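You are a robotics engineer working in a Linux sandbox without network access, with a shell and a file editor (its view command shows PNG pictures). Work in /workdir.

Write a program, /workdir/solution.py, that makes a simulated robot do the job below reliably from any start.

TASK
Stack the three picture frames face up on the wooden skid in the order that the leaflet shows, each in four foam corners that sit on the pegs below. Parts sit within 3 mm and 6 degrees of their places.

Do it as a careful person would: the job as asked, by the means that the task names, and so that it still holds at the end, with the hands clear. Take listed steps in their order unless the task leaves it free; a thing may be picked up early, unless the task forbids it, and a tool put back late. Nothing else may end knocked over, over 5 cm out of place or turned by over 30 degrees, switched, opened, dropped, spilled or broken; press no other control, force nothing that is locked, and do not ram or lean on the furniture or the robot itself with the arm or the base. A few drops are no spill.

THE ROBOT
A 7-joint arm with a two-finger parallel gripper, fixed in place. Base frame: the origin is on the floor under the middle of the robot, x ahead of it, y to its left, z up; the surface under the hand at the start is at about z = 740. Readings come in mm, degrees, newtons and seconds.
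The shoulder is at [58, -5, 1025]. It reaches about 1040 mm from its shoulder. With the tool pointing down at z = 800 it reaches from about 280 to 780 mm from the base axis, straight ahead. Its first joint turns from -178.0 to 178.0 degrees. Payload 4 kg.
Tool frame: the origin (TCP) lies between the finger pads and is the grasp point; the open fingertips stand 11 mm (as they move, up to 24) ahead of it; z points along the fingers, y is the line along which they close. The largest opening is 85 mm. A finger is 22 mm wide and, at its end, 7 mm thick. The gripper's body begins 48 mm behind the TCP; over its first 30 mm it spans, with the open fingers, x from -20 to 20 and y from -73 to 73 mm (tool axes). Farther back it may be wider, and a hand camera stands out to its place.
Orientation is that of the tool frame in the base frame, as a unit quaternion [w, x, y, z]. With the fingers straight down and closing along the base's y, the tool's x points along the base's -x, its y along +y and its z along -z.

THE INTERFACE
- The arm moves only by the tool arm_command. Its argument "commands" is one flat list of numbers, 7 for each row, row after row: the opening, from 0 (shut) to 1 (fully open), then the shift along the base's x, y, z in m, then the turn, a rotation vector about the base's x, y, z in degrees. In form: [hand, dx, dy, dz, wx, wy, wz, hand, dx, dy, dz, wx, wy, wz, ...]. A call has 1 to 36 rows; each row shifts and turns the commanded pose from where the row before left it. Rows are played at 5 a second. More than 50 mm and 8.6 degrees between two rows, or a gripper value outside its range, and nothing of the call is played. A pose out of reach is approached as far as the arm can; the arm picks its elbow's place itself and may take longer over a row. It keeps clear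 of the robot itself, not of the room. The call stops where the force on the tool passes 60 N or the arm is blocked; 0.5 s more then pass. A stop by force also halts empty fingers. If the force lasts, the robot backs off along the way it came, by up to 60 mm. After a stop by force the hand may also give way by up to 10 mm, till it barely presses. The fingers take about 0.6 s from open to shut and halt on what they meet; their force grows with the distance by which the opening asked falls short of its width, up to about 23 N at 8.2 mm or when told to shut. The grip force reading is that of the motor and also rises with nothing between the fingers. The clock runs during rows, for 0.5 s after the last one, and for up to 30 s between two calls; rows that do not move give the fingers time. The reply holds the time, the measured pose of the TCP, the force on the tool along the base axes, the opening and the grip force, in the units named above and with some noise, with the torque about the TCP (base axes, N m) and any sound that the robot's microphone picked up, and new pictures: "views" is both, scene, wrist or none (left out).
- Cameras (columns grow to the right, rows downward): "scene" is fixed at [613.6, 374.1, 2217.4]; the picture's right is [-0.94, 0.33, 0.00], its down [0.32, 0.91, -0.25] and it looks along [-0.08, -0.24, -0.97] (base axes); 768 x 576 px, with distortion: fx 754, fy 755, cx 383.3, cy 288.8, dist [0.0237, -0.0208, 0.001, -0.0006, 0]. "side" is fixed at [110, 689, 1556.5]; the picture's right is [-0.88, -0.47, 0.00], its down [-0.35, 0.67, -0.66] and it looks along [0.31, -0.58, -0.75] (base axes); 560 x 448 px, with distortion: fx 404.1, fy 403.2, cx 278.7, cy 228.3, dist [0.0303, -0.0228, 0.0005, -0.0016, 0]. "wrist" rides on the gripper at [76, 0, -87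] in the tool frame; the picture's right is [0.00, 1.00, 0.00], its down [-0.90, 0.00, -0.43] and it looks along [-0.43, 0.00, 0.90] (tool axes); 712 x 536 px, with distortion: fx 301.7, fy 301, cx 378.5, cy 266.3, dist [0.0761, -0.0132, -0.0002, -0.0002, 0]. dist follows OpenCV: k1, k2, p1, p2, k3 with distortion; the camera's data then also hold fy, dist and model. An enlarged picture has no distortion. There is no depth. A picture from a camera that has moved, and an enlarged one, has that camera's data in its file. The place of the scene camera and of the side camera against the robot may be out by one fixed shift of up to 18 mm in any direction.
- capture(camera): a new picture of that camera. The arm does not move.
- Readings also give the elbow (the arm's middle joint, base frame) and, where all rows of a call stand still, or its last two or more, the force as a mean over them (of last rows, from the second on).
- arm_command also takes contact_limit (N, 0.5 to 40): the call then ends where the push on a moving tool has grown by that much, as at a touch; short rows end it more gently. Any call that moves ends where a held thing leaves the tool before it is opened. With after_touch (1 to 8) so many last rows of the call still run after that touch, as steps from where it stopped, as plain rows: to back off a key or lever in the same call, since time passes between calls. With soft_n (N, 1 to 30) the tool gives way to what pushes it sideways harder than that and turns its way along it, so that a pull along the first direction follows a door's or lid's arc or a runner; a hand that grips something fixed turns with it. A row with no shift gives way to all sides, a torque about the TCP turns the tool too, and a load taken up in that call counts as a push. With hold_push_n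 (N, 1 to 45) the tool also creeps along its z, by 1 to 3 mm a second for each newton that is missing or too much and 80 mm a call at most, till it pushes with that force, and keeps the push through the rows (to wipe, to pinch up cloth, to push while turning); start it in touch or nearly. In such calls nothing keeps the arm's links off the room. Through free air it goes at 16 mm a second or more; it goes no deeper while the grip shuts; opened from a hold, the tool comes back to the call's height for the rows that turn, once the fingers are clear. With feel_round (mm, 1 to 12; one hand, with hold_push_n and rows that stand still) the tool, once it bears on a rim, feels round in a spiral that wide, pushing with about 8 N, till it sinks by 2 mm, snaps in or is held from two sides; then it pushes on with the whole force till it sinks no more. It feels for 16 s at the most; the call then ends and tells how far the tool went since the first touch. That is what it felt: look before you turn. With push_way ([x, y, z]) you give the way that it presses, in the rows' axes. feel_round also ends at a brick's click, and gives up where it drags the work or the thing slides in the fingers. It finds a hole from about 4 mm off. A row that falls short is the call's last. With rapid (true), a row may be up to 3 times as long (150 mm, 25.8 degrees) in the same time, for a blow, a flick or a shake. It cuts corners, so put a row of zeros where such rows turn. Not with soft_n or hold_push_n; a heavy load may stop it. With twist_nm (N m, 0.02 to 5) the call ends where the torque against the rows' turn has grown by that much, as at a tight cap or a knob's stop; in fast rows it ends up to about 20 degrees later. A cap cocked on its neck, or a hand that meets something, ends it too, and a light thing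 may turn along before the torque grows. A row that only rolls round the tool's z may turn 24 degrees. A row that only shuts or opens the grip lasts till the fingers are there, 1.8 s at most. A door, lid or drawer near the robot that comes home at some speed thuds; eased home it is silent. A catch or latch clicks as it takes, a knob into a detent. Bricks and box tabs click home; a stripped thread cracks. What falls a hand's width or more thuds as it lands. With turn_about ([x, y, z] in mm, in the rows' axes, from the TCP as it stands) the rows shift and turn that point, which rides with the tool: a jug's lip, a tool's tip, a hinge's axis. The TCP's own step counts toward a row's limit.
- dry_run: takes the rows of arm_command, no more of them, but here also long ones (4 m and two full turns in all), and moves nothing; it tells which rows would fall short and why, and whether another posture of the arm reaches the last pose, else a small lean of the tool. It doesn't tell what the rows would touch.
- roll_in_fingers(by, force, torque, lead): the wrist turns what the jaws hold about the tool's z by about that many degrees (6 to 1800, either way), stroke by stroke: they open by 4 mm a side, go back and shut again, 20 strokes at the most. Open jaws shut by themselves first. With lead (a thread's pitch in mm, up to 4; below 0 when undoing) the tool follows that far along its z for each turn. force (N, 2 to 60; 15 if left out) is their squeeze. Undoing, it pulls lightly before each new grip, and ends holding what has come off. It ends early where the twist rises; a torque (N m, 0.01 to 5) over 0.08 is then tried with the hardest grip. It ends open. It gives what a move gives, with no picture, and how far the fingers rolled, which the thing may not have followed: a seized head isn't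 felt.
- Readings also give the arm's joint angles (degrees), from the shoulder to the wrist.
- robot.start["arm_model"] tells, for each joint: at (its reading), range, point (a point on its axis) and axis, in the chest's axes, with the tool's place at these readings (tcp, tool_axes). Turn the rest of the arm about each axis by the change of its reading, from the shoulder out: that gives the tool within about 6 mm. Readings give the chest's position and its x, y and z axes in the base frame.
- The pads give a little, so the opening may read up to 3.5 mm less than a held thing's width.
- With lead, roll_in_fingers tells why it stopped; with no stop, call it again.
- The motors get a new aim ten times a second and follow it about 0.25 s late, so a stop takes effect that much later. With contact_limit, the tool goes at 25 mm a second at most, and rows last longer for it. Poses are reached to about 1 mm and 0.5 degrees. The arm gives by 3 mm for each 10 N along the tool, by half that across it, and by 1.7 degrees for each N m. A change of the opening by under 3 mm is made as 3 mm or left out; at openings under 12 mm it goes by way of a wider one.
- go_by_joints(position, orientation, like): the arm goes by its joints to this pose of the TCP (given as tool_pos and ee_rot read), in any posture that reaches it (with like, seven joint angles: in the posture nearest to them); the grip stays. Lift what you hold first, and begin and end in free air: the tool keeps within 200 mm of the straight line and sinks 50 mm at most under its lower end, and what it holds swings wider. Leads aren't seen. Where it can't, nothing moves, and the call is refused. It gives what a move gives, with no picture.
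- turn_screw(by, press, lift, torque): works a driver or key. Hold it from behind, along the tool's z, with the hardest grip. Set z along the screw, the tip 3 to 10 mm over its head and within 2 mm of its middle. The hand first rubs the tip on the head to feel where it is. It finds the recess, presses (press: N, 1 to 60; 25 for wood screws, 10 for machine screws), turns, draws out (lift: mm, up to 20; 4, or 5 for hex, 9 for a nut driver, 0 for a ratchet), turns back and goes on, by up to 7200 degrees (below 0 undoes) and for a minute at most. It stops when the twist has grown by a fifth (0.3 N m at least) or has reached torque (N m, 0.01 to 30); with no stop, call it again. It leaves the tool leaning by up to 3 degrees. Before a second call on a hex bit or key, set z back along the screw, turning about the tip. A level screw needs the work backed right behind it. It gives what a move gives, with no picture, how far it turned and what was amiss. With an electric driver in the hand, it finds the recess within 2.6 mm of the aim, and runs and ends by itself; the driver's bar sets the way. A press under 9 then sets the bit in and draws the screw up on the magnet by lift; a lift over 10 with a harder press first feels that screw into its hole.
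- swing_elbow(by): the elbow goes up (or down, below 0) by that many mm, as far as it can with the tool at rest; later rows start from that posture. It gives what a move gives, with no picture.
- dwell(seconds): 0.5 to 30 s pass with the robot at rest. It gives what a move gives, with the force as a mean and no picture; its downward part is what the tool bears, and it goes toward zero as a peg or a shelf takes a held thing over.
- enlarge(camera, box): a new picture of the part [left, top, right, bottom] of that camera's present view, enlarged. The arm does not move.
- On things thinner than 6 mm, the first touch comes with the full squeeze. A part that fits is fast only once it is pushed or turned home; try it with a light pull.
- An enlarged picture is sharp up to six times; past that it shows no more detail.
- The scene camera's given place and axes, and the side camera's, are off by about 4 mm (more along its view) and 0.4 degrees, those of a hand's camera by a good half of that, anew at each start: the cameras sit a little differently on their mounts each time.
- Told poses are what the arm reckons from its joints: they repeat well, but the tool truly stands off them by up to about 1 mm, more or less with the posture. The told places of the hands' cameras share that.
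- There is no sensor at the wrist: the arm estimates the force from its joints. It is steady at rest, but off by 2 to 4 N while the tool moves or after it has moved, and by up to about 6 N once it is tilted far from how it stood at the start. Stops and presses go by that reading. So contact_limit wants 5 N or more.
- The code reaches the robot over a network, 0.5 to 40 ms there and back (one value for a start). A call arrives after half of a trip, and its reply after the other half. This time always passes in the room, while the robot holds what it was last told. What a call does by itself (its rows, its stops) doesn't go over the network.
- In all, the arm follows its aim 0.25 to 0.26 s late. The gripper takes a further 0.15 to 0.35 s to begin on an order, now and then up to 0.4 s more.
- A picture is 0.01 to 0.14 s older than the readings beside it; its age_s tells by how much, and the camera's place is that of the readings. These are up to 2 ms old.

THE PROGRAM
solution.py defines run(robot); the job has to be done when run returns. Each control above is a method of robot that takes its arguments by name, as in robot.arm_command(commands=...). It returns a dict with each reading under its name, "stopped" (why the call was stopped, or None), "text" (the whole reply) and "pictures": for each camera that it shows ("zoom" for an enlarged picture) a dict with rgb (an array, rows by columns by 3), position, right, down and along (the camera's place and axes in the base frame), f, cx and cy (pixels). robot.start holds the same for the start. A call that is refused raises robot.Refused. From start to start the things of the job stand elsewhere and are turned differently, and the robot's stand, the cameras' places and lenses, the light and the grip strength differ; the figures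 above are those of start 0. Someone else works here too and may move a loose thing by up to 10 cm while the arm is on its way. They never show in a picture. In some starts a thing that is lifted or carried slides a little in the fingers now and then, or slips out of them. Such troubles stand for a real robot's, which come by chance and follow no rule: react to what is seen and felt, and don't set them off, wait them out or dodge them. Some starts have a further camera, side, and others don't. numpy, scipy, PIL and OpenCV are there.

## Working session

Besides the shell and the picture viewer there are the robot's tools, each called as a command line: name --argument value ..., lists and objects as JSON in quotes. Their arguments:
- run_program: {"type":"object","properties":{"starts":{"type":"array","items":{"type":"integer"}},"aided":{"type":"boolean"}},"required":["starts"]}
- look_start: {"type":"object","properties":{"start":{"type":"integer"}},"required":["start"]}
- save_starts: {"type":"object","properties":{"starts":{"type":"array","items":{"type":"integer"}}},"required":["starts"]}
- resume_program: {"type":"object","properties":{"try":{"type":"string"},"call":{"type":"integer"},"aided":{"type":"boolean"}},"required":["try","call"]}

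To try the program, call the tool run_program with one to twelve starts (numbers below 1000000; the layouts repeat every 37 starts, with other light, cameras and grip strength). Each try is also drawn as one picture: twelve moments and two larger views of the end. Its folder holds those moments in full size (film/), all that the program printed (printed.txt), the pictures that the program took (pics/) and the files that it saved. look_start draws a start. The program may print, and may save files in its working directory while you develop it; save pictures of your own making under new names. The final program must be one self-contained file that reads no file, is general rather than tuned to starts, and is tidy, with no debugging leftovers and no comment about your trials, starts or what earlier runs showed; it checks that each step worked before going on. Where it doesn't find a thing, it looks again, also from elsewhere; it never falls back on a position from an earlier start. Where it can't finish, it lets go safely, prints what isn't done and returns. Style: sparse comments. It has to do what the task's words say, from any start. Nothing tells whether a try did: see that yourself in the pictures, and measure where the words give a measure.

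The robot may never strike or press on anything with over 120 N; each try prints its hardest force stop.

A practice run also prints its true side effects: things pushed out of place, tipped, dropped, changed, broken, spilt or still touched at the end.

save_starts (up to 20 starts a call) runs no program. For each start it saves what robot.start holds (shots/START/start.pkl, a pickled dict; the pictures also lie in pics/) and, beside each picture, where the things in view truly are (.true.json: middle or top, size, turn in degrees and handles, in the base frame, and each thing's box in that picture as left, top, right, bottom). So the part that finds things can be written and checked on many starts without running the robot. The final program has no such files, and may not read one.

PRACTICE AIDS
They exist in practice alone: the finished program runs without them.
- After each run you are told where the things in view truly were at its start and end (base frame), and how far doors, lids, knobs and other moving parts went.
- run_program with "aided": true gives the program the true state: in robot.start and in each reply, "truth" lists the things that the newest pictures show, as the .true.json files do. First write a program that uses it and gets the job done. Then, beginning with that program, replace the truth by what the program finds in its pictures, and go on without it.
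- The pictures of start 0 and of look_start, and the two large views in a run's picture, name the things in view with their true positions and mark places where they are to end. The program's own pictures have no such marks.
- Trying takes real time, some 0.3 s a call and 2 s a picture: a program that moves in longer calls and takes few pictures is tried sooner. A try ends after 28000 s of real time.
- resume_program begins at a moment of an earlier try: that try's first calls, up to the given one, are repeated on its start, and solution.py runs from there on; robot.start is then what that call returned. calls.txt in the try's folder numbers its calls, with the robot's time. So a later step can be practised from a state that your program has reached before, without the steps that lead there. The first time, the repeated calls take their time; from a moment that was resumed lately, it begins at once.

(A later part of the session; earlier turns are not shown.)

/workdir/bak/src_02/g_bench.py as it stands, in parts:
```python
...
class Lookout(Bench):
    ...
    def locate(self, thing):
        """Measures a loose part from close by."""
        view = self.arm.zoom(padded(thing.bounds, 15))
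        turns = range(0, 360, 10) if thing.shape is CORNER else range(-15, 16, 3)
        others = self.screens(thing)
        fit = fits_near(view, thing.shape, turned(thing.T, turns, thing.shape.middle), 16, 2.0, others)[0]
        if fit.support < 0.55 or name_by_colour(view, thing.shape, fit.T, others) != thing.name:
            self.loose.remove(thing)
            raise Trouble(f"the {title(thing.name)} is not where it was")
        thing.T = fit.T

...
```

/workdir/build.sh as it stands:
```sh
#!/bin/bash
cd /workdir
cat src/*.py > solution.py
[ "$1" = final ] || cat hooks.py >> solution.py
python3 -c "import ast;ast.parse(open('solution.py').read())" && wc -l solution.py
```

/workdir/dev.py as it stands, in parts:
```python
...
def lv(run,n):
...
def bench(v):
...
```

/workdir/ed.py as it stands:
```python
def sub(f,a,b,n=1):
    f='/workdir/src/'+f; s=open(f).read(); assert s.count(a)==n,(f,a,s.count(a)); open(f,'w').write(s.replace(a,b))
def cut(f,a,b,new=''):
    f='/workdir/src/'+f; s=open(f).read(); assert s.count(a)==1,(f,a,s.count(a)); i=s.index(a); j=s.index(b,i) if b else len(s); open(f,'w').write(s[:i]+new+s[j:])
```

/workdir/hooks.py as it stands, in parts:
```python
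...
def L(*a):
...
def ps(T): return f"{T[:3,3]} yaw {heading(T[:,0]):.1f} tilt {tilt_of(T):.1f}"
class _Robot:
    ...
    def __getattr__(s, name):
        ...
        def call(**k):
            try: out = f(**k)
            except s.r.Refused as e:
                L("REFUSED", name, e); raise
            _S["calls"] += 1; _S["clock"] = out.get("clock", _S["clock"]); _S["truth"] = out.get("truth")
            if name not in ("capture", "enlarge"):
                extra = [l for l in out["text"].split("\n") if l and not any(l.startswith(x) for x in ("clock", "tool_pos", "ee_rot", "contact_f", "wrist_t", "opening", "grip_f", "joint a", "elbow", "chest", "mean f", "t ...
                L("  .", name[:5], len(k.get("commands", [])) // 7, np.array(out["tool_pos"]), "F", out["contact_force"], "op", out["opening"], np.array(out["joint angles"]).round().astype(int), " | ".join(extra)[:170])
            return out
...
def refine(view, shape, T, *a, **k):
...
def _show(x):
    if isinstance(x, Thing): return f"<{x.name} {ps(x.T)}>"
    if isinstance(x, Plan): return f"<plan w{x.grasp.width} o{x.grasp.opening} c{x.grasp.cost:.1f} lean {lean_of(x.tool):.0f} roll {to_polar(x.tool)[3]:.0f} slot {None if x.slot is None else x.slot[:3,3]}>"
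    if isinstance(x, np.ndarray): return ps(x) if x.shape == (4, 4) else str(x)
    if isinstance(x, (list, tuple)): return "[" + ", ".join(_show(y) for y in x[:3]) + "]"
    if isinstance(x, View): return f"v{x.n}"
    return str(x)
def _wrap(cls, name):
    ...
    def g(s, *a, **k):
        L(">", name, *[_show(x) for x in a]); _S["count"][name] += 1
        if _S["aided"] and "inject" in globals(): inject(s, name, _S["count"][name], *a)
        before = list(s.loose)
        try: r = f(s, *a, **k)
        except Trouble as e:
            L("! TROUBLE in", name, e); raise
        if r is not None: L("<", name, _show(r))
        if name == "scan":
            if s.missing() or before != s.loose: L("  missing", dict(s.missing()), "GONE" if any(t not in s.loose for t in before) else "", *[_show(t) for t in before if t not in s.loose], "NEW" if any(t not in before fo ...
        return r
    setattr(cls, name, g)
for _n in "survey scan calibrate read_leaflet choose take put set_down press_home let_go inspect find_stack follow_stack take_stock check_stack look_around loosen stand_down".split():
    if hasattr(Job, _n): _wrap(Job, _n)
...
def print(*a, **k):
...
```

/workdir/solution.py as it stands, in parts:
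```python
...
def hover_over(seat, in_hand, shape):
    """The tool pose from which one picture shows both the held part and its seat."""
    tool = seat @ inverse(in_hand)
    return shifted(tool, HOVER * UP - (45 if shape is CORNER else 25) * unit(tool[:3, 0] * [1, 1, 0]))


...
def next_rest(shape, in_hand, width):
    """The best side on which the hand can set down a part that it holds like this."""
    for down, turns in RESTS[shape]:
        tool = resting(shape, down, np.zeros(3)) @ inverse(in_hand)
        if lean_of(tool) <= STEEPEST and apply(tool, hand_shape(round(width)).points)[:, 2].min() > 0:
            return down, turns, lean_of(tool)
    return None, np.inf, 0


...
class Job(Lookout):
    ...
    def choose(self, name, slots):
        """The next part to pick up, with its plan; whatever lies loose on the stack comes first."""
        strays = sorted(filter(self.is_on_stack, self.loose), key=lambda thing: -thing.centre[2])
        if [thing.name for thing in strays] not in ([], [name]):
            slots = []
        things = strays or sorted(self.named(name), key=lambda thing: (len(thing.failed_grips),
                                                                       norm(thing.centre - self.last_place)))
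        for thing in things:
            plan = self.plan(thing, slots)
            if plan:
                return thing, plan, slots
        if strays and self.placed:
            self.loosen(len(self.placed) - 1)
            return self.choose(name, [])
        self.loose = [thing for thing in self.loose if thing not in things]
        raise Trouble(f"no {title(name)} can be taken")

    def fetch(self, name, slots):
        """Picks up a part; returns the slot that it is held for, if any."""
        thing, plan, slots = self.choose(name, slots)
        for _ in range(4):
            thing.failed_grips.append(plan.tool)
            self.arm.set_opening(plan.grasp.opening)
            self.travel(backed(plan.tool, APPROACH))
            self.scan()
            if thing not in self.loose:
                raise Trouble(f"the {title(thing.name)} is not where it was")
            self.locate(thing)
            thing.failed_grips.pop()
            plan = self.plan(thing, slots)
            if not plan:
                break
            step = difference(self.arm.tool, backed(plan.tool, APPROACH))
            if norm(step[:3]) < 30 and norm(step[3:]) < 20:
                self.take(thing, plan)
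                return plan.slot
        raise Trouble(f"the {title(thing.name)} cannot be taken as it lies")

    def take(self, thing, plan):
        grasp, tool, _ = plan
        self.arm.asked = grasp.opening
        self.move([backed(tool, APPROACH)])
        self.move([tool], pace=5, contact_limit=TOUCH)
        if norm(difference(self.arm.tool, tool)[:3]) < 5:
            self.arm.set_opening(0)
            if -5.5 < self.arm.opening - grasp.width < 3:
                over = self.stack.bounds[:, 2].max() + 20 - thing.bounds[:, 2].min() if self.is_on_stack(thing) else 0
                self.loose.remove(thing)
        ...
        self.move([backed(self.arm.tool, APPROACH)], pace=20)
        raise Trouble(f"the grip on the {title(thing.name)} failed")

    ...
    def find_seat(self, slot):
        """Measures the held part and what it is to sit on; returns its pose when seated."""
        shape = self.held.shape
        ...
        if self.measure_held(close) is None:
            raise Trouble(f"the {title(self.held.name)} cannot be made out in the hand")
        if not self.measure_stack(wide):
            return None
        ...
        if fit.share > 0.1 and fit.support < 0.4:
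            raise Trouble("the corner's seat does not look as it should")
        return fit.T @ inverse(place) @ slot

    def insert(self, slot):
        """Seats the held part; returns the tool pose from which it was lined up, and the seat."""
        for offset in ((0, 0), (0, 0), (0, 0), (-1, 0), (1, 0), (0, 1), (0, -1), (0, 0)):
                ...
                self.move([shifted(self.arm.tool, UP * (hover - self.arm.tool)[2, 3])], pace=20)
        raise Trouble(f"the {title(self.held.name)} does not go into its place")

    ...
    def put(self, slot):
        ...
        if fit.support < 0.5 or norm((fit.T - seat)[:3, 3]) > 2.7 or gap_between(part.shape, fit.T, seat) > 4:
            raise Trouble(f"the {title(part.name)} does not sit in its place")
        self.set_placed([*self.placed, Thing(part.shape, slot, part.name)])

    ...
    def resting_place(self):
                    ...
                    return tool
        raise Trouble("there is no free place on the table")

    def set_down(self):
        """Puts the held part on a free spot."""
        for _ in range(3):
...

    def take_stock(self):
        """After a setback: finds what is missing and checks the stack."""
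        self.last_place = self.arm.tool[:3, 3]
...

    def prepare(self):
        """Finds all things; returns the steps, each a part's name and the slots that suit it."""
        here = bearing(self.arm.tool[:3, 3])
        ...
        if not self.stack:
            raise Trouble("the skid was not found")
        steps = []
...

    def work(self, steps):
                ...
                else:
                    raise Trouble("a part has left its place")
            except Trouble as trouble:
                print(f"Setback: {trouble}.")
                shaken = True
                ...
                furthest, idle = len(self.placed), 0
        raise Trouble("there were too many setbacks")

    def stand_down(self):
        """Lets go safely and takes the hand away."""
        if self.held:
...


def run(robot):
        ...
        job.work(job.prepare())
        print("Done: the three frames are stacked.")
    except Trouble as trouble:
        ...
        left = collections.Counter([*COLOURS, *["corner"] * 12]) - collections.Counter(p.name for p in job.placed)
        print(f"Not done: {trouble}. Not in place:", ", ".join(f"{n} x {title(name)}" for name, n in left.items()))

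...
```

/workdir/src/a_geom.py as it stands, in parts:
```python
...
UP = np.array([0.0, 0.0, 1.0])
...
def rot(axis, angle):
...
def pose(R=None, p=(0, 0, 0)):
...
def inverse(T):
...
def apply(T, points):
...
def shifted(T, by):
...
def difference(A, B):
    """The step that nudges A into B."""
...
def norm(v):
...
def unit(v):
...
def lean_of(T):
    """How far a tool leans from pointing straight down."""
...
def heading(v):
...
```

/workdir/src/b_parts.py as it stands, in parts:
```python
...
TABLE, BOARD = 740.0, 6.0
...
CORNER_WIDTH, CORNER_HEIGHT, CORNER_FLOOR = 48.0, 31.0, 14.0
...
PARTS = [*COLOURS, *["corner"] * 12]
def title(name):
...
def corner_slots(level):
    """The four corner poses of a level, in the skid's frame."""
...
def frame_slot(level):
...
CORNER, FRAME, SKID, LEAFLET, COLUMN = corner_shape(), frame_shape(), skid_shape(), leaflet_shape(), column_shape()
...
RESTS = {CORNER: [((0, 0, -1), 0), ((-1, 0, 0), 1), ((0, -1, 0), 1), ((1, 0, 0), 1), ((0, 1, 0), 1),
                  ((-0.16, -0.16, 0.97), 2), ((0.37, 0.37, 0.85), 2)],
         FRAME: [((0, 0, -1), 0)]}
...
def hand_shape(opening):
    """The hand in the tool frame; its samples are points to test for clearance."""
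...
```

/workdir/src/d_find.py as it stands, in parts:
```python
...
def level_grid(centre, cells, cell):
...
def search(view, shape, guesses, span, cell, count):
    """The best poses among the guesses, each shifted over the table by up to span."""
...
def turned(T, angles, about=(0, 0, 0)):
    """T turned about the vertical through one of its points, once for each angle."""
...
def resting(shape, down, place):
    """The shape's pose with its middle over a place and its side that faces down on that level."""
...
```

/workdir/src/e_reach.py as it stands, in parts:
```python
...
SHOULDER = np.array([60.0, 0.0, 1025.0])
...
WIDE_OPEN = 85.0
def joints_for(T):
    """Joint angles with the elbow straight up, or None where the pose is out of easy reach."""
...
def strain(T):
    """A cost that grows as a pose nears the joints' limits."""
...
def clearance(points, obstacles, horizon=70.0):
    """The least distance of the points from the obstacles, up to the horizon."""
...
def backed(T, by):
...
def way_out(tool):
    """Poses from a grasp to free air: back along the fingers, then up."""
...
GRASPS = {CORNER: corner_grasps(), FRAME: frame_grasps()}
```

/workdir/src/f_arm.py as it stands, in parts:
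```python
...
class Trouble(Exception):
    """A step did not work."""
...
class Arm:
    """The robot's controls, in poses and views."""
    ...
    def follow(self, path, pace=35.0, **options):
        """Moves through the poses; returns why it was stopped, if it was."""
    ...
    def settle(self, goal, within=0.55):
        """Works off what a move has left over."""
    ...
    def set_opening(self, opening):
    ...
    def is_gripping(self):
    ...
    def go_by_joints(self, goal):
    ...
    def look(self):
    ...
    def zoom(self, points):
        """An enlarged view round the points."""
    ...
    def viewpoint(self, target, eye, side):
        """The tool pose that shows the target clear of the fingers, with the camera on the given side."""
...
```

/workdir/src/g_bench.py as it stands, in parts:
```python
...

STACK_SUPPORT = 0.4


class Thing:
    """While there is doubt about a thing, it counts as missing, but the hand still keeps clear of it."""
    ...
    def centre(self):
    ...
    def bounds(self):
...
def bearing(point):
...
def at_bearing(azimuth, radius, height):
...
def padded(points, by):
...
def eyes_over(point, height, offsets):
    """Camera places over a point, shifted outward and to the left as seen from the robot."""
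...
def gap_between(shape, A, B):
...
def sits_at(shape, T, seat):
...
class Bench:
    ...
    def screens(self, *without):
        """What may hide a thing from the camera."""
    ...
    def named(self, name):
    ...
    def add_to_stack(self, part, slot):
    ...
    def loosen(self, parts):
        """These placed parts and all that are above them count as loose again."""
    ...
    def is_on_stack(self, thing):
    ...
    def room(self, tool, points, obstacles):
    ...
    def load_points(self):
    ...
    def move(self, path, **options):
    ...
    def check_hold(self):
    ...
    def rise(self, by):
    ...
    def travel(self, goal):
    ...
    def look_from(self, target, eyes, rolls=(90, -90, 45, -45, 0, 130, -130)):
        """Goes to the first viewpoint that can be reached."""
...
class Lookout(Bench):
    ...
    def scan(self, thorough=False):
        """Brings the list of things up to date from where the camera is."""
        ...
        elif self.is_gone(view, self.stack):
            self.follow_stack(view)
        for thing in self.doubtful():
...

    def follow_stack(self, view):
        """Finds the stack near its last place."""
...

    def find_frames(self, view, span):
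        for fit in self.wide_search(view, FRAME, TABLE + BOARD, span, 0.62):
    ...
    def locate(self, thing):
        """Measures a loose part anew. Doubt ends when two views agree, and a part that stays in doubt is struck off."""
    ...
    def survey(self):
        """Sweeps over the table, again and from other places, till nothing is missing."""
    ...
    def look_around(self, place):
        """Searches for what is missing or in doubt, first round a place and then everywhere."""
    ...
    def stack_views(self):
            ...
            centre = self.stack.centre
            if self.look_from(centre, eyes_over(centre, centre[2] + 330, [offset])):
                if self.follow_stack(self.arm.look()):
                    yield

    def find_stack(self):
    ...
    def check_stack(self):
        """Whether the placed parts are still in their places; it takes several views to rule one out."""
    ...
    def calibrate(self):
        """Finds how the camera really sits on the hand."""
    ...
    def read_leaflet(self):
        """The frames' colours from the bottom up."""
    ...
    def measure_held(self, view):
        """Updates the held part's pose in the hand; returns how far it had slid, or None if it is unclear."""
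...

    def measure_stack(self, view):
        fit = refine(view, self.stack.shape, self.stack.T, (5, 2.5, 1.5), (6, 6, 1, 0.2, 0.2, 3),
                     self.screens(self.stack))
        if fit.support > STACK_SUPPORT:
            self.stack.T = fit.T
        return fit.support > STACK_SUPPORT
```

```bash
cd /workdir && cat > e2.py <<'EOF'
from ed import *
sub('g_bench.py','''STACK_SUPPORT = 0.4


''','')
cut('g_bench.py','    def follow_stack(self, view):','    def find_frames','''    def measure_stack(self, view):
        """Finds the stack at or near its last place; returns whether it did."""
        shape, options = self.stack.shape, dict(slack=(8, 8, 1, 0.2, 0.2, 4), others=self.screens(self.stack))
        fit = refine(view, shape, self.stack.T, (5, 2.5, 1.5), **options)
        if fit.support < 0.55:
            found = search(view, shape, turned(self.stack.T, range(-90, 90, 3)), 130, 3.0, 4)
            fit = max([fit] + [refine(view, shape, T, (8, 4, 2, 1.5), **options) for _, T in found],
                      key=lambda fit: fit.share * (fit.support - 0.25))
        if fit.support < 0.37 or fit.share < 0.08:
            return False
        self.stack.T = fit.T
        return True

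''')
cut('g_bench.py','''
    def measure_stack(self, view):
        fit = refine(view, self.stack.shape''',None,'\n\n')
sub('g_bench.py','self.follow_stack(','self.measure_stack(',2)
sub('g_bench.py','''            if self.look_from(centre, eyes_over(centre, centre[2] + 330, [offset])):
                if self.measure_stack(self.arm.look()):
                    yield
''','''            eyes = eyes_over(centre, centre[2] + 330, [offset])
            if self.look_from(centre, eyes) and self.measure_stack(self.arm.look()):
                yield
''')
EOF
python3 e2.py
cat > src/h_job.py <<'EOF'
# ---------------------------------------------------------------- the job

LIFT, HOVER = 60.0, 54.0
TOUCH = 6.0
STEEPEST = 58.0
PATIENCE = 10

Plan = collections.namedtuple("Plan", "grasp tool slot helps")


def hover_over(seat, in_hand, shape):
    """The tool pose from which one picture shows both the held part and its seat."""
    tool = seat @ inverse(in_hand)
    return shifted(tool, HOVER * UP - (45 if shape is CORNER else 25) * unit(tool[:3, 0] * [1, 1, 0]))


def turns_needed(shape, T):
    return min(RESTS[shape], key=lambda rest: T[2, :3] @ unit(np.array(rest[0], float)))[1]


def next_rest(shape, in_hand, width):
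    """The best side on which the hand can set down a part that it holds like this."""
    for down, turns in RESTS[shape]:
        tool = resting(shape, down, np.zeros(3)) @ inverse(in_hand)
        if lean_of(tool) <= STEEPEST and apply(tool, hand_shape(round(width)).points)[:, 2].min() > 0:
            return down, turns, lean_of(tool)
    return None, 3, 0


def are_alike(A, B):
    step = difference(A, B)
    return norm(step[:3]) < 12 and norm(step[3:]) < 25


class Job(Lookout):
    def options(self, thing, slots):
        """Grasps within reach, the best first. One without a slot serves to put the part down in a better way."""
        found = []
        turns = turns_needed(*thing.posed)
        for grasp in GRASPS[thing.shape]:
            tool = thing.T @ grasp.tool
            if lean_of(tool) > STEEPEST or joints_for(tool) is None:
                continue
            cost = (sum(map(strain, [*way_out(tool)[::2], shifted(tool, LIFT * UP)]))
                    + grasp.cost + lean_of(tool) / 6 + norm(difference(self.arm.tool, tool)[3:]) / 120
                    + 8 * sum(are_alike(tool, failed) for failed in thing.failed_grips))
            in_hand = inverse(grasp.tool)
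            if lean_of(grasp.tool) <= 21:
                for slot in slots:
                    seat = self.stack.T @ slot
                    total = cost + strain(seat @ grasp.tool) + strain(hover_over(seat, in_hand, thing.shape))
                    found.append((total, Plan(grasp, tool, slot, True)))
            _, after, lean = next_rest(thing.shape, in_hand, grasp.width)
            helps = after < max(turns, 1)
            found.append((cost + 60 - 40 * helps + 20 * after + (lean / 20) ** 2, Plan(grasp, tool, None, helps)))
        return [plan for cost, plan in sorted(found, key=lambda item: item[0]) if cost < np.inf]

    def can_seat(self, part, grasp, in_hand, seat):
        wide, shut = hand_shape(round(grasp.opening)).points, hand_shape(round(grasp.width)).points
        others = self.obstacles(part)
        return (self.room(seat @ inverse(in_hand), wide, others) > 1.5
                and self.room(hover_over(seat, in_hand, part.shape), shut, others) > 8)

    def is_clear(self, thing, plan):
        grasp, tool, slot, _ = plan
        wide, shut = hand_shape(round(grasp.opening)).points, hand_shape(round(grasp.width)).points
        others = self.obstacles(thing)
        return (apply(tool, shut)[:, 2].min() > thing.bounds[:, 2].min() + 1.5
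                and all(self.room(stop, wide, [thing.posed, *others]) > 2.5 for stop in way_out(tool))
                and self.room(shifted(tool, LIFT * UP), shut, others) > 2.5
                and (slot is None or self.can_seat(thing, grasp, inverse(grasp.tool), self.stack.T @ slot)))

    def plan(self, thing, slots):
        points = apply(thing.T, thing.shape.points)
        if any(clearance(points + up * UP, self.obstacles(thing, self.leaflet)) < -5 for up in (15, 30, 45)):
            return None
        return next((plan for plan in self.options(thing, slots) if self.is_clear(thing, plan)), None)

    def choose(self, name, slots):
        """The next part to pick up, its plan and the slots it is wanted for. Strays on the stack come first."""
        strays = sorted(filter(self.is_on_stack, self.loose), key=lambda thing: -thing.centre[2])
        for thing in strays:
            wanted = slots if len(strays) == 1 and thing.name == name else []
            if plan := self.plan(thing, wanted):
                return thing, plan, wanted
        if self.placed and not all(thing.doubt for thing in strays):
            self.loosen(self.placed[-1:])
            return self.choose(name, [])
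        things = sorted(self.named(name), key=lambda thing: (thing.doubt, len(thing.failed_grips),
                                                             norm(thing.centre - self.stack.centre)))
        for thing in things:
            if plan := self.plan(thing, slots):
                return thing, plan, slots
        for thing in things:
            thing.doubt = max(thing.doubt, 1)
        raise Trouble(f"no {title(name)} can be taken")

    def fetch(self, name, slots):
        """Picks up a part; returns the slot that it is held for, if any."""
        thing, plan, slots = self.choose(name, slots)
        for _ in range(4):
            thing.failed_grips.append(plan.tool)
            self.arm.set_opening(plan.grasp.opening)
            self.travel(way_out(plan.tool)[-1])
            self.scan()
            if thing in self.loose:
                self.locate(thing)
            if thing.doubt or thing not in self.loose:
                raise Trouble(f"the {title(thing.name)} is not where it was")
            thing.failed_grips.pop()
            plan = self.plan(thing, slots)
            if not plan:
                break
            step = difference(self.arm.tool, way_out(plan.tool)[-1])
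            if norm(step[:3]) < 30 and norm(step[3:]) < 20:
                self.take(thing, plan.grasp, plan.tool)
                return plan.slot
        raise Trouble(f"the {title(thing.name)} cannot be taken as it lies")

    def take(self, thing, grasp, tool):
        self.arm.asked = grasp.opening
        self.move(way_out(tool)[-1:])
        self.move(way_out(tool)[1::-1], pace=5, contact_limit=TOUCH)
        if norm(difference(self.arm.tool, tool)[:3]) < 5:
            self.arm.set_opening(grasp.width + 4)
            self.arm.set_opening(grasp.grip)
            if self.arm.is_gripping() and abs(self.arm.opening - grasp.width) < 3.5:
                over = self.stack.bounds[:, 2].max() + 20 - thing.bounds[:, 2].min() if self.is_on_stack(thing) else 0
                self.loose.remove(thing)
                self.held, self.grasp, self.in_hand = thing, grasp, inverse(grasp.tool)
                thing.failed_grips = []
                self.move([shifted(self.arm.tool, max(LIFT, over) * UP)], pace=20)
                return
            self.arm.set_opening(grasp.opening)
        thing.failed_grips.append(tool)
        thing.doubt = 1
        self.move(way_out(self.arm.tool)[1:], pace=15)
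        raise Trouble(f"the grip on the {title(thing.name)} failed")

    def held_bounds(self):
        return apply(self.arm.tool @ self.in_hand, self.held.shape.vertices)

    def find_seat(self, slot):
        """Measures the held part and what it is to sit on; returns its pose when seated."""
        shape = self.held.shape
        wide = self.arm.look()
        close = wide if shape is FRAME else self.arm.zoom(
            padded(np.vstack([self.held_bounds(), apply(self.stack.T @ slot, shape.vertices)]), 8))
        if self.measure_held(close) is None:
            raise Trouble(f"the {title(self.held.name)} cannot be made out in the hand")
        before = self.stack.T
        if not self.measure_stack(wide) or gap_between(SKID, before, self.stack.T) > 8:
            return None
        if shape is FRAME:
            return self.stack.T @ slot
        below, place = (SKID, pose()) if slot[2, 3] == 0 else (CORNER, shifted(slot, -CORNER_HEIGHT * UP))
        fit = refine(close, below, self.stack.T @ place, (2, 1), (1.5, 1.5, 0.7, 0.2, 0.2, 1), self.screens())
        if fit.share > 0.1 and fit.support < 0.4:
            raise Trouble("the corner's seat does not look as it should")
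        return fit.T @ inverse(place) @ slot

    def insert(self, slot):
        """Seats the held part; returns the tool pose from which it was lined up, and the seat."""
        for offset in ((0, 0), (0, 0), (0, 0), (-1, 0), (1, 0), (0, 1), (0, -1), (0, 0)):
            if not self.can_seat(self.held, self.grasp, self.in_hand, self.stack.T @ slot):
                break
            hover = hover_over(self.stack.T @ slot, self.in_hand, self.held.shape)
            self.travel(hover)
            seat = self.find_seat(slot)
            if seat is None:
                self.find_stack()
            elif (gap_between(self.held.shape, hover, hover_over(seat, self.in_hand, self.held.shape)) < 15
                  and self.can_seat(self.held, self.grasp, self.in_hand, seat)):
                if self.press_home(shifted(seat, rot("z", heading(hover[:, 0]))[:, :2] @ offset)):
                    return hover, seat
                self.move([shifted(self.arm.tool, UP * (hover - self.arm.tool)[2, 3])], pace=20)
        raise Trouble(f"the {title(self.held.name)} does not go into its place")

    def press_home(self, seat):
        above = UP * (12 if self.held.shape is CORNER else 28)
        goal = seat @ inverse(self.in_hand)
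        self.move([shifted(goal, HOVER * UP)], pace=20)
        if self.move([shifted(goal, above)], pace=5, contact_limit=TOUCH):
            return False
        slid = self.measure_held(self.arm.zoom(padded(self.held_bounds(), 8)))
        if slid is None or slid > 3.5:
            return False
        goal = seat @ inverse(self.in_hand)
        self.arm.settle(shifted(goal, above))
        self.check_hold()
        self.move([shifted(self.arm.tool, -UP * ((self.arm.tool - goal)[2, 3] + 2))], pace=3, contact_limit=TOUCH)
        return (self.arm.tool - goal)[2, 3] < 2.5

    def let_go(self):
        part, self.held = self.held, None
        part.T = self.arm.tool @ self.in_hand
        self.loose.append(part)
        self.arm.set_opening(self.grasp.opening)
        self.move([backed(self.arm.tool, 30), shifted(backed(self.arm.tool, 30), (HOVER - 30) * UP)], pace=15)
        return part

    def put(self, slot):
        hover, seat = self.insert(slot)
        part = self.let_go()
        self.move([hover])
        view = self.arm.zoom(padded(apply(seat, part.shape.vertices), 10))
        fit = refine(view, part.shape, seat, (4, 2, 1), (4, 4, 4, 4, 4, 4), self.screens(part), soft=self.grasp.soft)
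        if fit.support < 0.5 or not sits_at(part.shape, fit.T, seat):
            part.T, part.doubt = fit.T, 1
            raise Trouble(f"the {title(part.name)} does not sit in its place")
        self.add_to_stack(part, slot)

    def free_places(self, radius):
        """Spots with room for a part of that radius among the places where things stood, the handiest first."""
        hull = ConvexHull(self.ground).equations
        grid = level_grid(self.stack.centre, 24, 25.0).reshape(-1, 3) + UP * (TABLE + BOARD / 2)
        grid = grid[(grid[:, :2] @ hull[:, :2].T + hull[:, 2]).max(axis=1) < -0.65 * radius]
        obstacles = self.obstacles()
        spare = np.array([clearance(spot[None], obstacles, radius + 60) for spot in grid]) - radius
        cost = norm(grid - self.arm.tool[:3, 3]) + 2 * np.abs(norm((grid - SHOULDER)[:, :2]) - 540) - 6 * spare
        return grid[spare > -25][np.argsort(cost[spare > -25])]

    def can_rest(self, T):
        """Whether the held part can be left at this pose, and be taken from there to some purpose."""
        shape, wide = self.held.shape, hand_shape(round(self.grasp.opening)).points
        if (clearance(apply(T, shape.points), self.obstacles()) < 15
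                or any(self.room(stop, wide, self.obstacles()) < 10 for stop in way_out(T @ inverse(self.in_hand)))):
            return False
        plan = self.plan(Thing(shape, T, self.held.name), [])
        return plan is not None and plan.helps

    def resting_place(self):
        shape = self.held.shape
        down = next_rest(shape, self.in_hand, self.grasp.width)[0] or -(self.arm.tool @ self.in_hand)[2, :3]
        for spot in self.free_places(shape.radius)[:120:2]:
            tools = [T @ inverse(self.in_hand)
                     for T in turned(resting(shape, down, spot), range(0, 360, 20), shape.middle)]
            costs = [sum(map(strain, [*way_out(tool)[::2], shifted(tool, LIFT * UP)]))
                     + norm(difference(self.arm.tool, tool)[3:]) / 200 for tool in tools]
            for index in np.argsort(costs):
                if costs[index] < 3.5 and self.can_rest(tools[index] @ self.in_hand):
                    return tools[index]
        raise Trouble("there is no free place on the table")

    def set_down(self):
        """Puts the held part on a free spot."""
        for _ in range(3):
            tool = self.resting_place()
            self.travel(shifted(tool, LIFT * UP))
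            self.scan()
            slid = self.measure_held(self.arm.zoom(padded(self.held_bounds(), 8))) or 0
            if slid < 4 and clearance(apply(tool, self.load_points()), self.obstacles()) > 8:
                break
        self.move([shifted(tool, -8 * UP)], pace=5, contact_limit=TOUCH)
        self.let_go()

    def take_stock(self):
        """After a setback: finds what is missing and checks the stack."""
        place = self.arm.tool[:3, 3]
        self.rise(60)
        self.arm.set_opening(WIDE_OPEN)
        self.look_around(place)
        if not self.check_stack():
            self.look_around(self.stack.centre)

    def prepare(self):
        """Finds all things; returns the steps, each a part's name and the slots that suit it."""
        here = bearing(self.arm.tool[:3, 3])
        self.arm.follow([shifted(self.arm.tool, UP * max(0, 1070 - self.arm.tool[2, 3]))])
        self.arm.go_by_joints(self.arm.viewpoint(at_bearing(here, 480, TABLE), at_bearing(here, 480, 1150), here + 90))
        self.survey()
        if not self.stack:
            raise Trouble("the skid was not found")
        self.ground = np.vstack([thing.bounds[:, :2] for thing in (*self.loose, self.stack) if not thing.doubt])
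        steps = []
        for level, colour in enumerate(self.read_leaflet()):
            steps += [("corner", [slot]) for slot in corner_slots(level)]
            steps.append((colour, turned(frame_slot(level), (0, 180))))
        for _ in range(3):
            if self.calibrate():
                break
            self.find_stack()
        return steps

    def next_step(self, steps):
        """The first step that is not done; a loose part that is seen to sit in its slot counts as placed."""
        for name, slots in steps:
            if any(np.allclose(part.T[:3, 3], slots[0][:3, 3]) for part in self.placed):
                continue
            seated = [(thing, slot) for thing, slot in itertools.product(self.named(name), slots)
                      if not thing.doubt and sits_at(*thing.posed, self.stack.T @ slot)]
            if not seated:
                return name, slots
            self.add_to_stack(*seated[0])
        return None

    def work(self, steps):
        shaken, furthest, setbacks = False, 0, 0
        for _ in range(5 * len(steps)):
            try:
                if self.held:
                    self.set_down()
                if shaken:
                    self.take_stock()
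                    shaken = False
                if step := self.next_step(steps):
                    slot = self.fetch(*step)
                    if slot is not None:
                        self.put(slot)
                elif self.check_stack():
                    return
                else:
                    raise Trouble("a part has left its place")
            except Trouble as trouble:
                print(f"Setback: {trouble}.")
                shaken, setbacks = True, setbacks + 1
            if len(self.placed) > furthest:
                furthest, setbacks = len(self.placed), 0
            if setbacks > PATIENCE:
                break
        raise Trouble("there were too many setbacks")

    def stand_down(self):
        """Lets go safely and takes the hand away."""
        if self.held:
            with contextlib.suppress(Trouble):
                self.set_down()
        with contextlib.suppress(Trouble):
            if self.held:
                self.move([shifted(self.arm.tool, UP * (TABLE - self.held_bounds()[:, 2].min()))],
                          pace=5, contact_limit=TOUCH)
                self.let_go()
            self.rise(80)


def run(robot):
    job = Job(Arm(robot))
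    try:
        job.work(job.prepare())
        print("Done: the three frames are stacked.")
    except Trouble as trouble:
        job.stand_down()
        left = collections.Counter(PARTS) - collections.Counter(part.name for part in job.placed)
        print(f"Not done: {trouble}. Not in place:", ", ".join(f"{n} x {title(name)}" for name, n in left.items()))
EOF
sed -i 's/follow_stack take_stock/locate add_to_stack take_stock/; s/"F", out\["contact_force"\], "op", out\["opening"\],/"F", out["contact_force"], "op", out["opening"], out["grip_force"],/; s/return f"<{x.name} {ps(x.T)}>"/return f"<{x.name}{"?"*x.doubt} {ps(x.T)}>"/' hooks.py
python3 - <<'EOF'
s=open('/workdir/hooks.py').read()
s=s.replace('''f"<{x.name}{"?"*x.doubt} {ps(x.T)}>"''','''f"<{x.name}{'?'*x.doubt} {ps(x.T)}>"''').replace("    if isinstance(x, View): return","    if isinstance(x, Grasp): return f\"w{x.width} o{x.opening} c{x.cost:.1f}\"\n    if isinstance(x, Shape): return 'C' if x is CORNER else 'F'\n    if isinstance(x, View): return")
s=s.replace('''        if name == "scan":''','''        if name == "locate" and (a[0].doubt or doubt): L("  now", _show(a[0]))
        if name == "scan":''').replace("        before = list(s.loose)\n","        before = list(s.loose); doubt = name == 'locate' and a[0].doubt\n")
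open('/workdir/hooks.py','w').write(s)
EOF
./build.sh
cat > t11.py <<'EOF'
from dev import *
v=lv('008_start3',110); b=bench(v); t=[t for t in b.loose if t.T[0,3]>880][0]
def desc(p): return None if p is None else f"w{p.grasp.width:.0f}/{p.grasp.opening:.0f} lean {lean_of(p.tool):.0f} "+("SLOT" if p.slot is not None else f"->{next_rest(t.shape,inverse(p.grasp.tool),p.grasp.width)[1]}{'' if p.helps else '!'}")
slot=[corner_slots(2)[3]]
print(desc(b.plan(t,slot))); b.loose=[t]
for yaw in range(0,360,15):
    t.T=pose(rot('z',yaw),t.T[:3,3]); print(yaw,desc(b.plan(t,slot)),end=' | ')
print()
v=lv('006_start2',82); b=bench(v); b.loose=[]; b.ground=[(300,-400),(750,-450),(600,400),(330,450),(300,0)]
slot=[corner_slots(2)[0]]
t0=time.time()
for down,turns in RESTS[CORNER]:
    out=[]
    for T in turned(resting(CORNER,down,np.array([480,-320,740.])),(0,50,100,170,250),CORNER.middle):
        t=Thing(CORNER,T,'corner'); b.loose=[t]; seq=[]
        for k in range(5):
            b.loose=[t]; b.held=None; p=b.plan(t,slot); seq.append(desc(p))
            if p is None or p.slot is not None: break
            b.loose=[]; b.held,b.grasp,b.in_hand=t,p.grasp,inverse(p.grasp.tool); b.arm.tool=shifted(p.tool,60*UP)
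            try: tool=b.resting_place()
            except Trouble as e: seq.append(str(e)); break
            b.arm.tool=tool; t.T=tool@b.in_hand
        print(down,seq,round(time.time()-t0))
EOF
python3 t11.py
```

```text
1746 solution.py
w15/31 lean 31 ->0
0 w15/31 lean 35 ->0 | 15 w48/64 lean 30 ->0 | 30 w48/64 lean 30 ->0 | 45 w48/64 lean 35 ->0 | 60 w48/64 lean 50 ->0 | 75 None | 90 w48/64 lean 35 ->0 | 105 w48/64 lean 35 ->0 | 120 w48/64 lean 35 ->0 | 135 w48/64 lean 40 ->0 | 150 None | 165 None | 180 w48/64 lean 35 ->0 | 195 w48/64 lean 35 ->0 | 210 w48/64 lean 35 ->0 | 225 w48/64 lean 40 ->0 | 240 w15/31 lean 45 ->0 | 255 None | 270 None | 285 w48/64 lean 30 ->0 | 300 w48/64 lean 30 ->0 | 315 w48/64 lean 35 ->0 | 330 w48/64 lean 50 ->0 | 345 None | 
(0, 0, -1) ['w48/64 lean 0 SLOT'] 0
(0, 0, -1) ['w48/64 lean 0 SLOT'] 1
(0, 0, -1) ['w48/64 lean 0 SLOT'] 1
(0, 0, -1) ['w48/64 lean 0 SLOT'] 2
(0, 0, -1) ['w48/64 lean 0 SLOT'] 2
(-1, 0, 0) ['w48/64 lean 40 ->0', 'w48/64 lean 0 SLOT'] 3
(-1, 0, 0) ['w48/64 lean 45 ->0', 'w48/64 lean 0 SLOT'] 4
(-1, 0, 0) ['w48/64 lean 35 ->0', 'w48/64 lean 0 SLOT'] 5
(-1, 0, 0) ['w48/64 lean 0 ->1!', 'w48/64 lean 40 ->0', 'w48/64 lean 0 SLOT'] 7
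(-1, 0, 0) ['w48/64 lean 40 ->0', 'w48/64 lean 0 SLOT'] 8
(0, -1, 0) ['w48/64 lean 40 ->0', 'w48/64 lean 0 SLOT'] 9
(0, -1, 0) ['w48/64 lean 0 ->1!', 'w48/64 lean 40 ->0', 'w48/64 lean 0 SLOT'] 11
(0, -1, 0) ['w48/64 lean 35 ->0', 'w48/64 lean 0 SLOT'] 12
(0, -1, 0) ['w48/64 lean 40 ->0', 'w48/64 lean 0 SLOT'] 13
(0, -1, 0) ['w48/64 lean 0 ->1!', 'w48/64 lean 35 ->0', 'w48/64 lean 0 SLOT'] 14
(1, 0, 0) ['w48/64 lean 35 ->0', 'w48/64 lean 0 SLOT'] 15
(1, 0, 0) ['w48/64 lean 55 ->0', 'w48/64 lean 0 SLOT'] 16
(1, 0, 0) ['w48/64 lean 40 ->0', 'w48/64 lean 0 SLOT'] 17
(1, 0, 0) ['w48/64 lean 35 ->0', 'w48/64 lean 0 SLOT'] 18
(1, 0, 0) ['w48/64 lean 50 ->0', 'w48/64 lean 0 SLOT'] 19
(0, 1, 0) ['w48/64 lean 40 ->0', 'w48/64 lean 0 SLOT'] 20
(0, 1, 0) ['w48/64 lean 0 ->1!', 'w48/64 lean 40 ->0', 'w48/64 lean 0 SLOT'] 22
(0, 1, 0) ['w48/64 lean 55 ->0', 'w48/64 lean 0 SLOT'] 23
(0, 1, 0) ['w48/64 lean 45 ->0', 'w48/64 lean 0 SLOT'] 24
(0, 1, 0) ['w48/64 lean 0 ->1!', 'w48/64 lean 35 ->0', 'w48/64 lean 0 SLOT'] 26
(-0.16, -0.16, 0.97) ['w48/64 lean 32 ->1', 'w48/64 lean 45 ->0', 'w48/64 lean 0 SLOT'] 27
(-0.16, -0.16, 0.97) ['w48/64 lean 46 ->1', 'w48/64 lean 45 ->0', 'w48/64 lean 0 SLOT'] 29
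(-0.16, -0.16, 0.97) ['w48/64 lean 37 ->1', 'w48/64 lean 45 ->0', 'w48/64 lean 0 SLOT'] 31
(-0.16, -0.16, 0.97) ['w48/64 lean 37 ->1', 'w48/64 lean 45 ->0', 'w48/64 lean 0 SLOT'] 33
(-0.16, -0.16, 0.97) ['w48/64 lean 46 ->1', 'w48/64 lean 45 ->0', 'w48/64 lean 0 SLOT'] 35
(0.37, 0.37, 0.85) ['w48/64 lean 22 ->2!', 'w48/64 lean 32 ->1', 'w48/64 lean 45 ->0', 'w48/64 lean 0 SLOT'] 38
(0.37, 0.37, 0.85) ['w48/64 lean 22 ->2!', 'w48/64 lean 37 ->1', 'w48/64 lean 45 ->0', 'w48/64 lean 0 SLOT'] 41
(0.37, 0.37, 0.85) ['w48/64 lean 22 ->2!', 'w48/64 lean 46 ->1', 'w48/64 lean 45 ->0', 'w48/64 lean 0 SLOT'] 44
(0.37, 0.37, 0.85) ['w48/64 lean 22 ->2!', 'w48/64 lean 37 ->1', 'w48/64 lean 45 ->0', 'w48/64 lean 0 SLOT'] 47
(0.37, 0.37, 0.85) ['w48/64 lean 22 ->2!', 'w48/64 lean 32 ->1', 'w48/64 lean 45 ->0', 'w48/64 lean 0 SLOT'] 50
```

```bash
cd /workdir; ls; cat build.sh; wc -l src/* hooks.py solution.py
```

```text
bak
build.sh
col.py
data
dev.py
e1.py
e2.py
ed.py
exp_grip.py
exp_head.py
exp_ik.py
hooks.py
ins.py
leaf.py
lg.sh
measure.py
measure2.py
mont.py
pics
pm.py
runs
shots
solution.py
src
start0
t1.py
t10.py
t11.py
t12.py
t13.py
t14.py
t2.py
t3.py
t4.py
t5.py
t6.py
t7.py
t8.py
t9.py
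tab.py
v
#!/bin/bash
cd /workdir
cat src/*.py > solution.py
[ "$1" = final ] || cat hooks.py >> solution.py
python3 -c "import ast;ast.parse(open('solution.py').read())" && wc -l solution.py
   173 src/a_geom.py
   146 src/b_parts.py
   142 src/c_view.py
   184 src/d_find.py
   143 src/e_reach.py
   101 src/f_arm.py
   420 src/g_bench.py
   344 src/h_job.py
    93 hooks.py
  1746 solution.py
  3492 total
```

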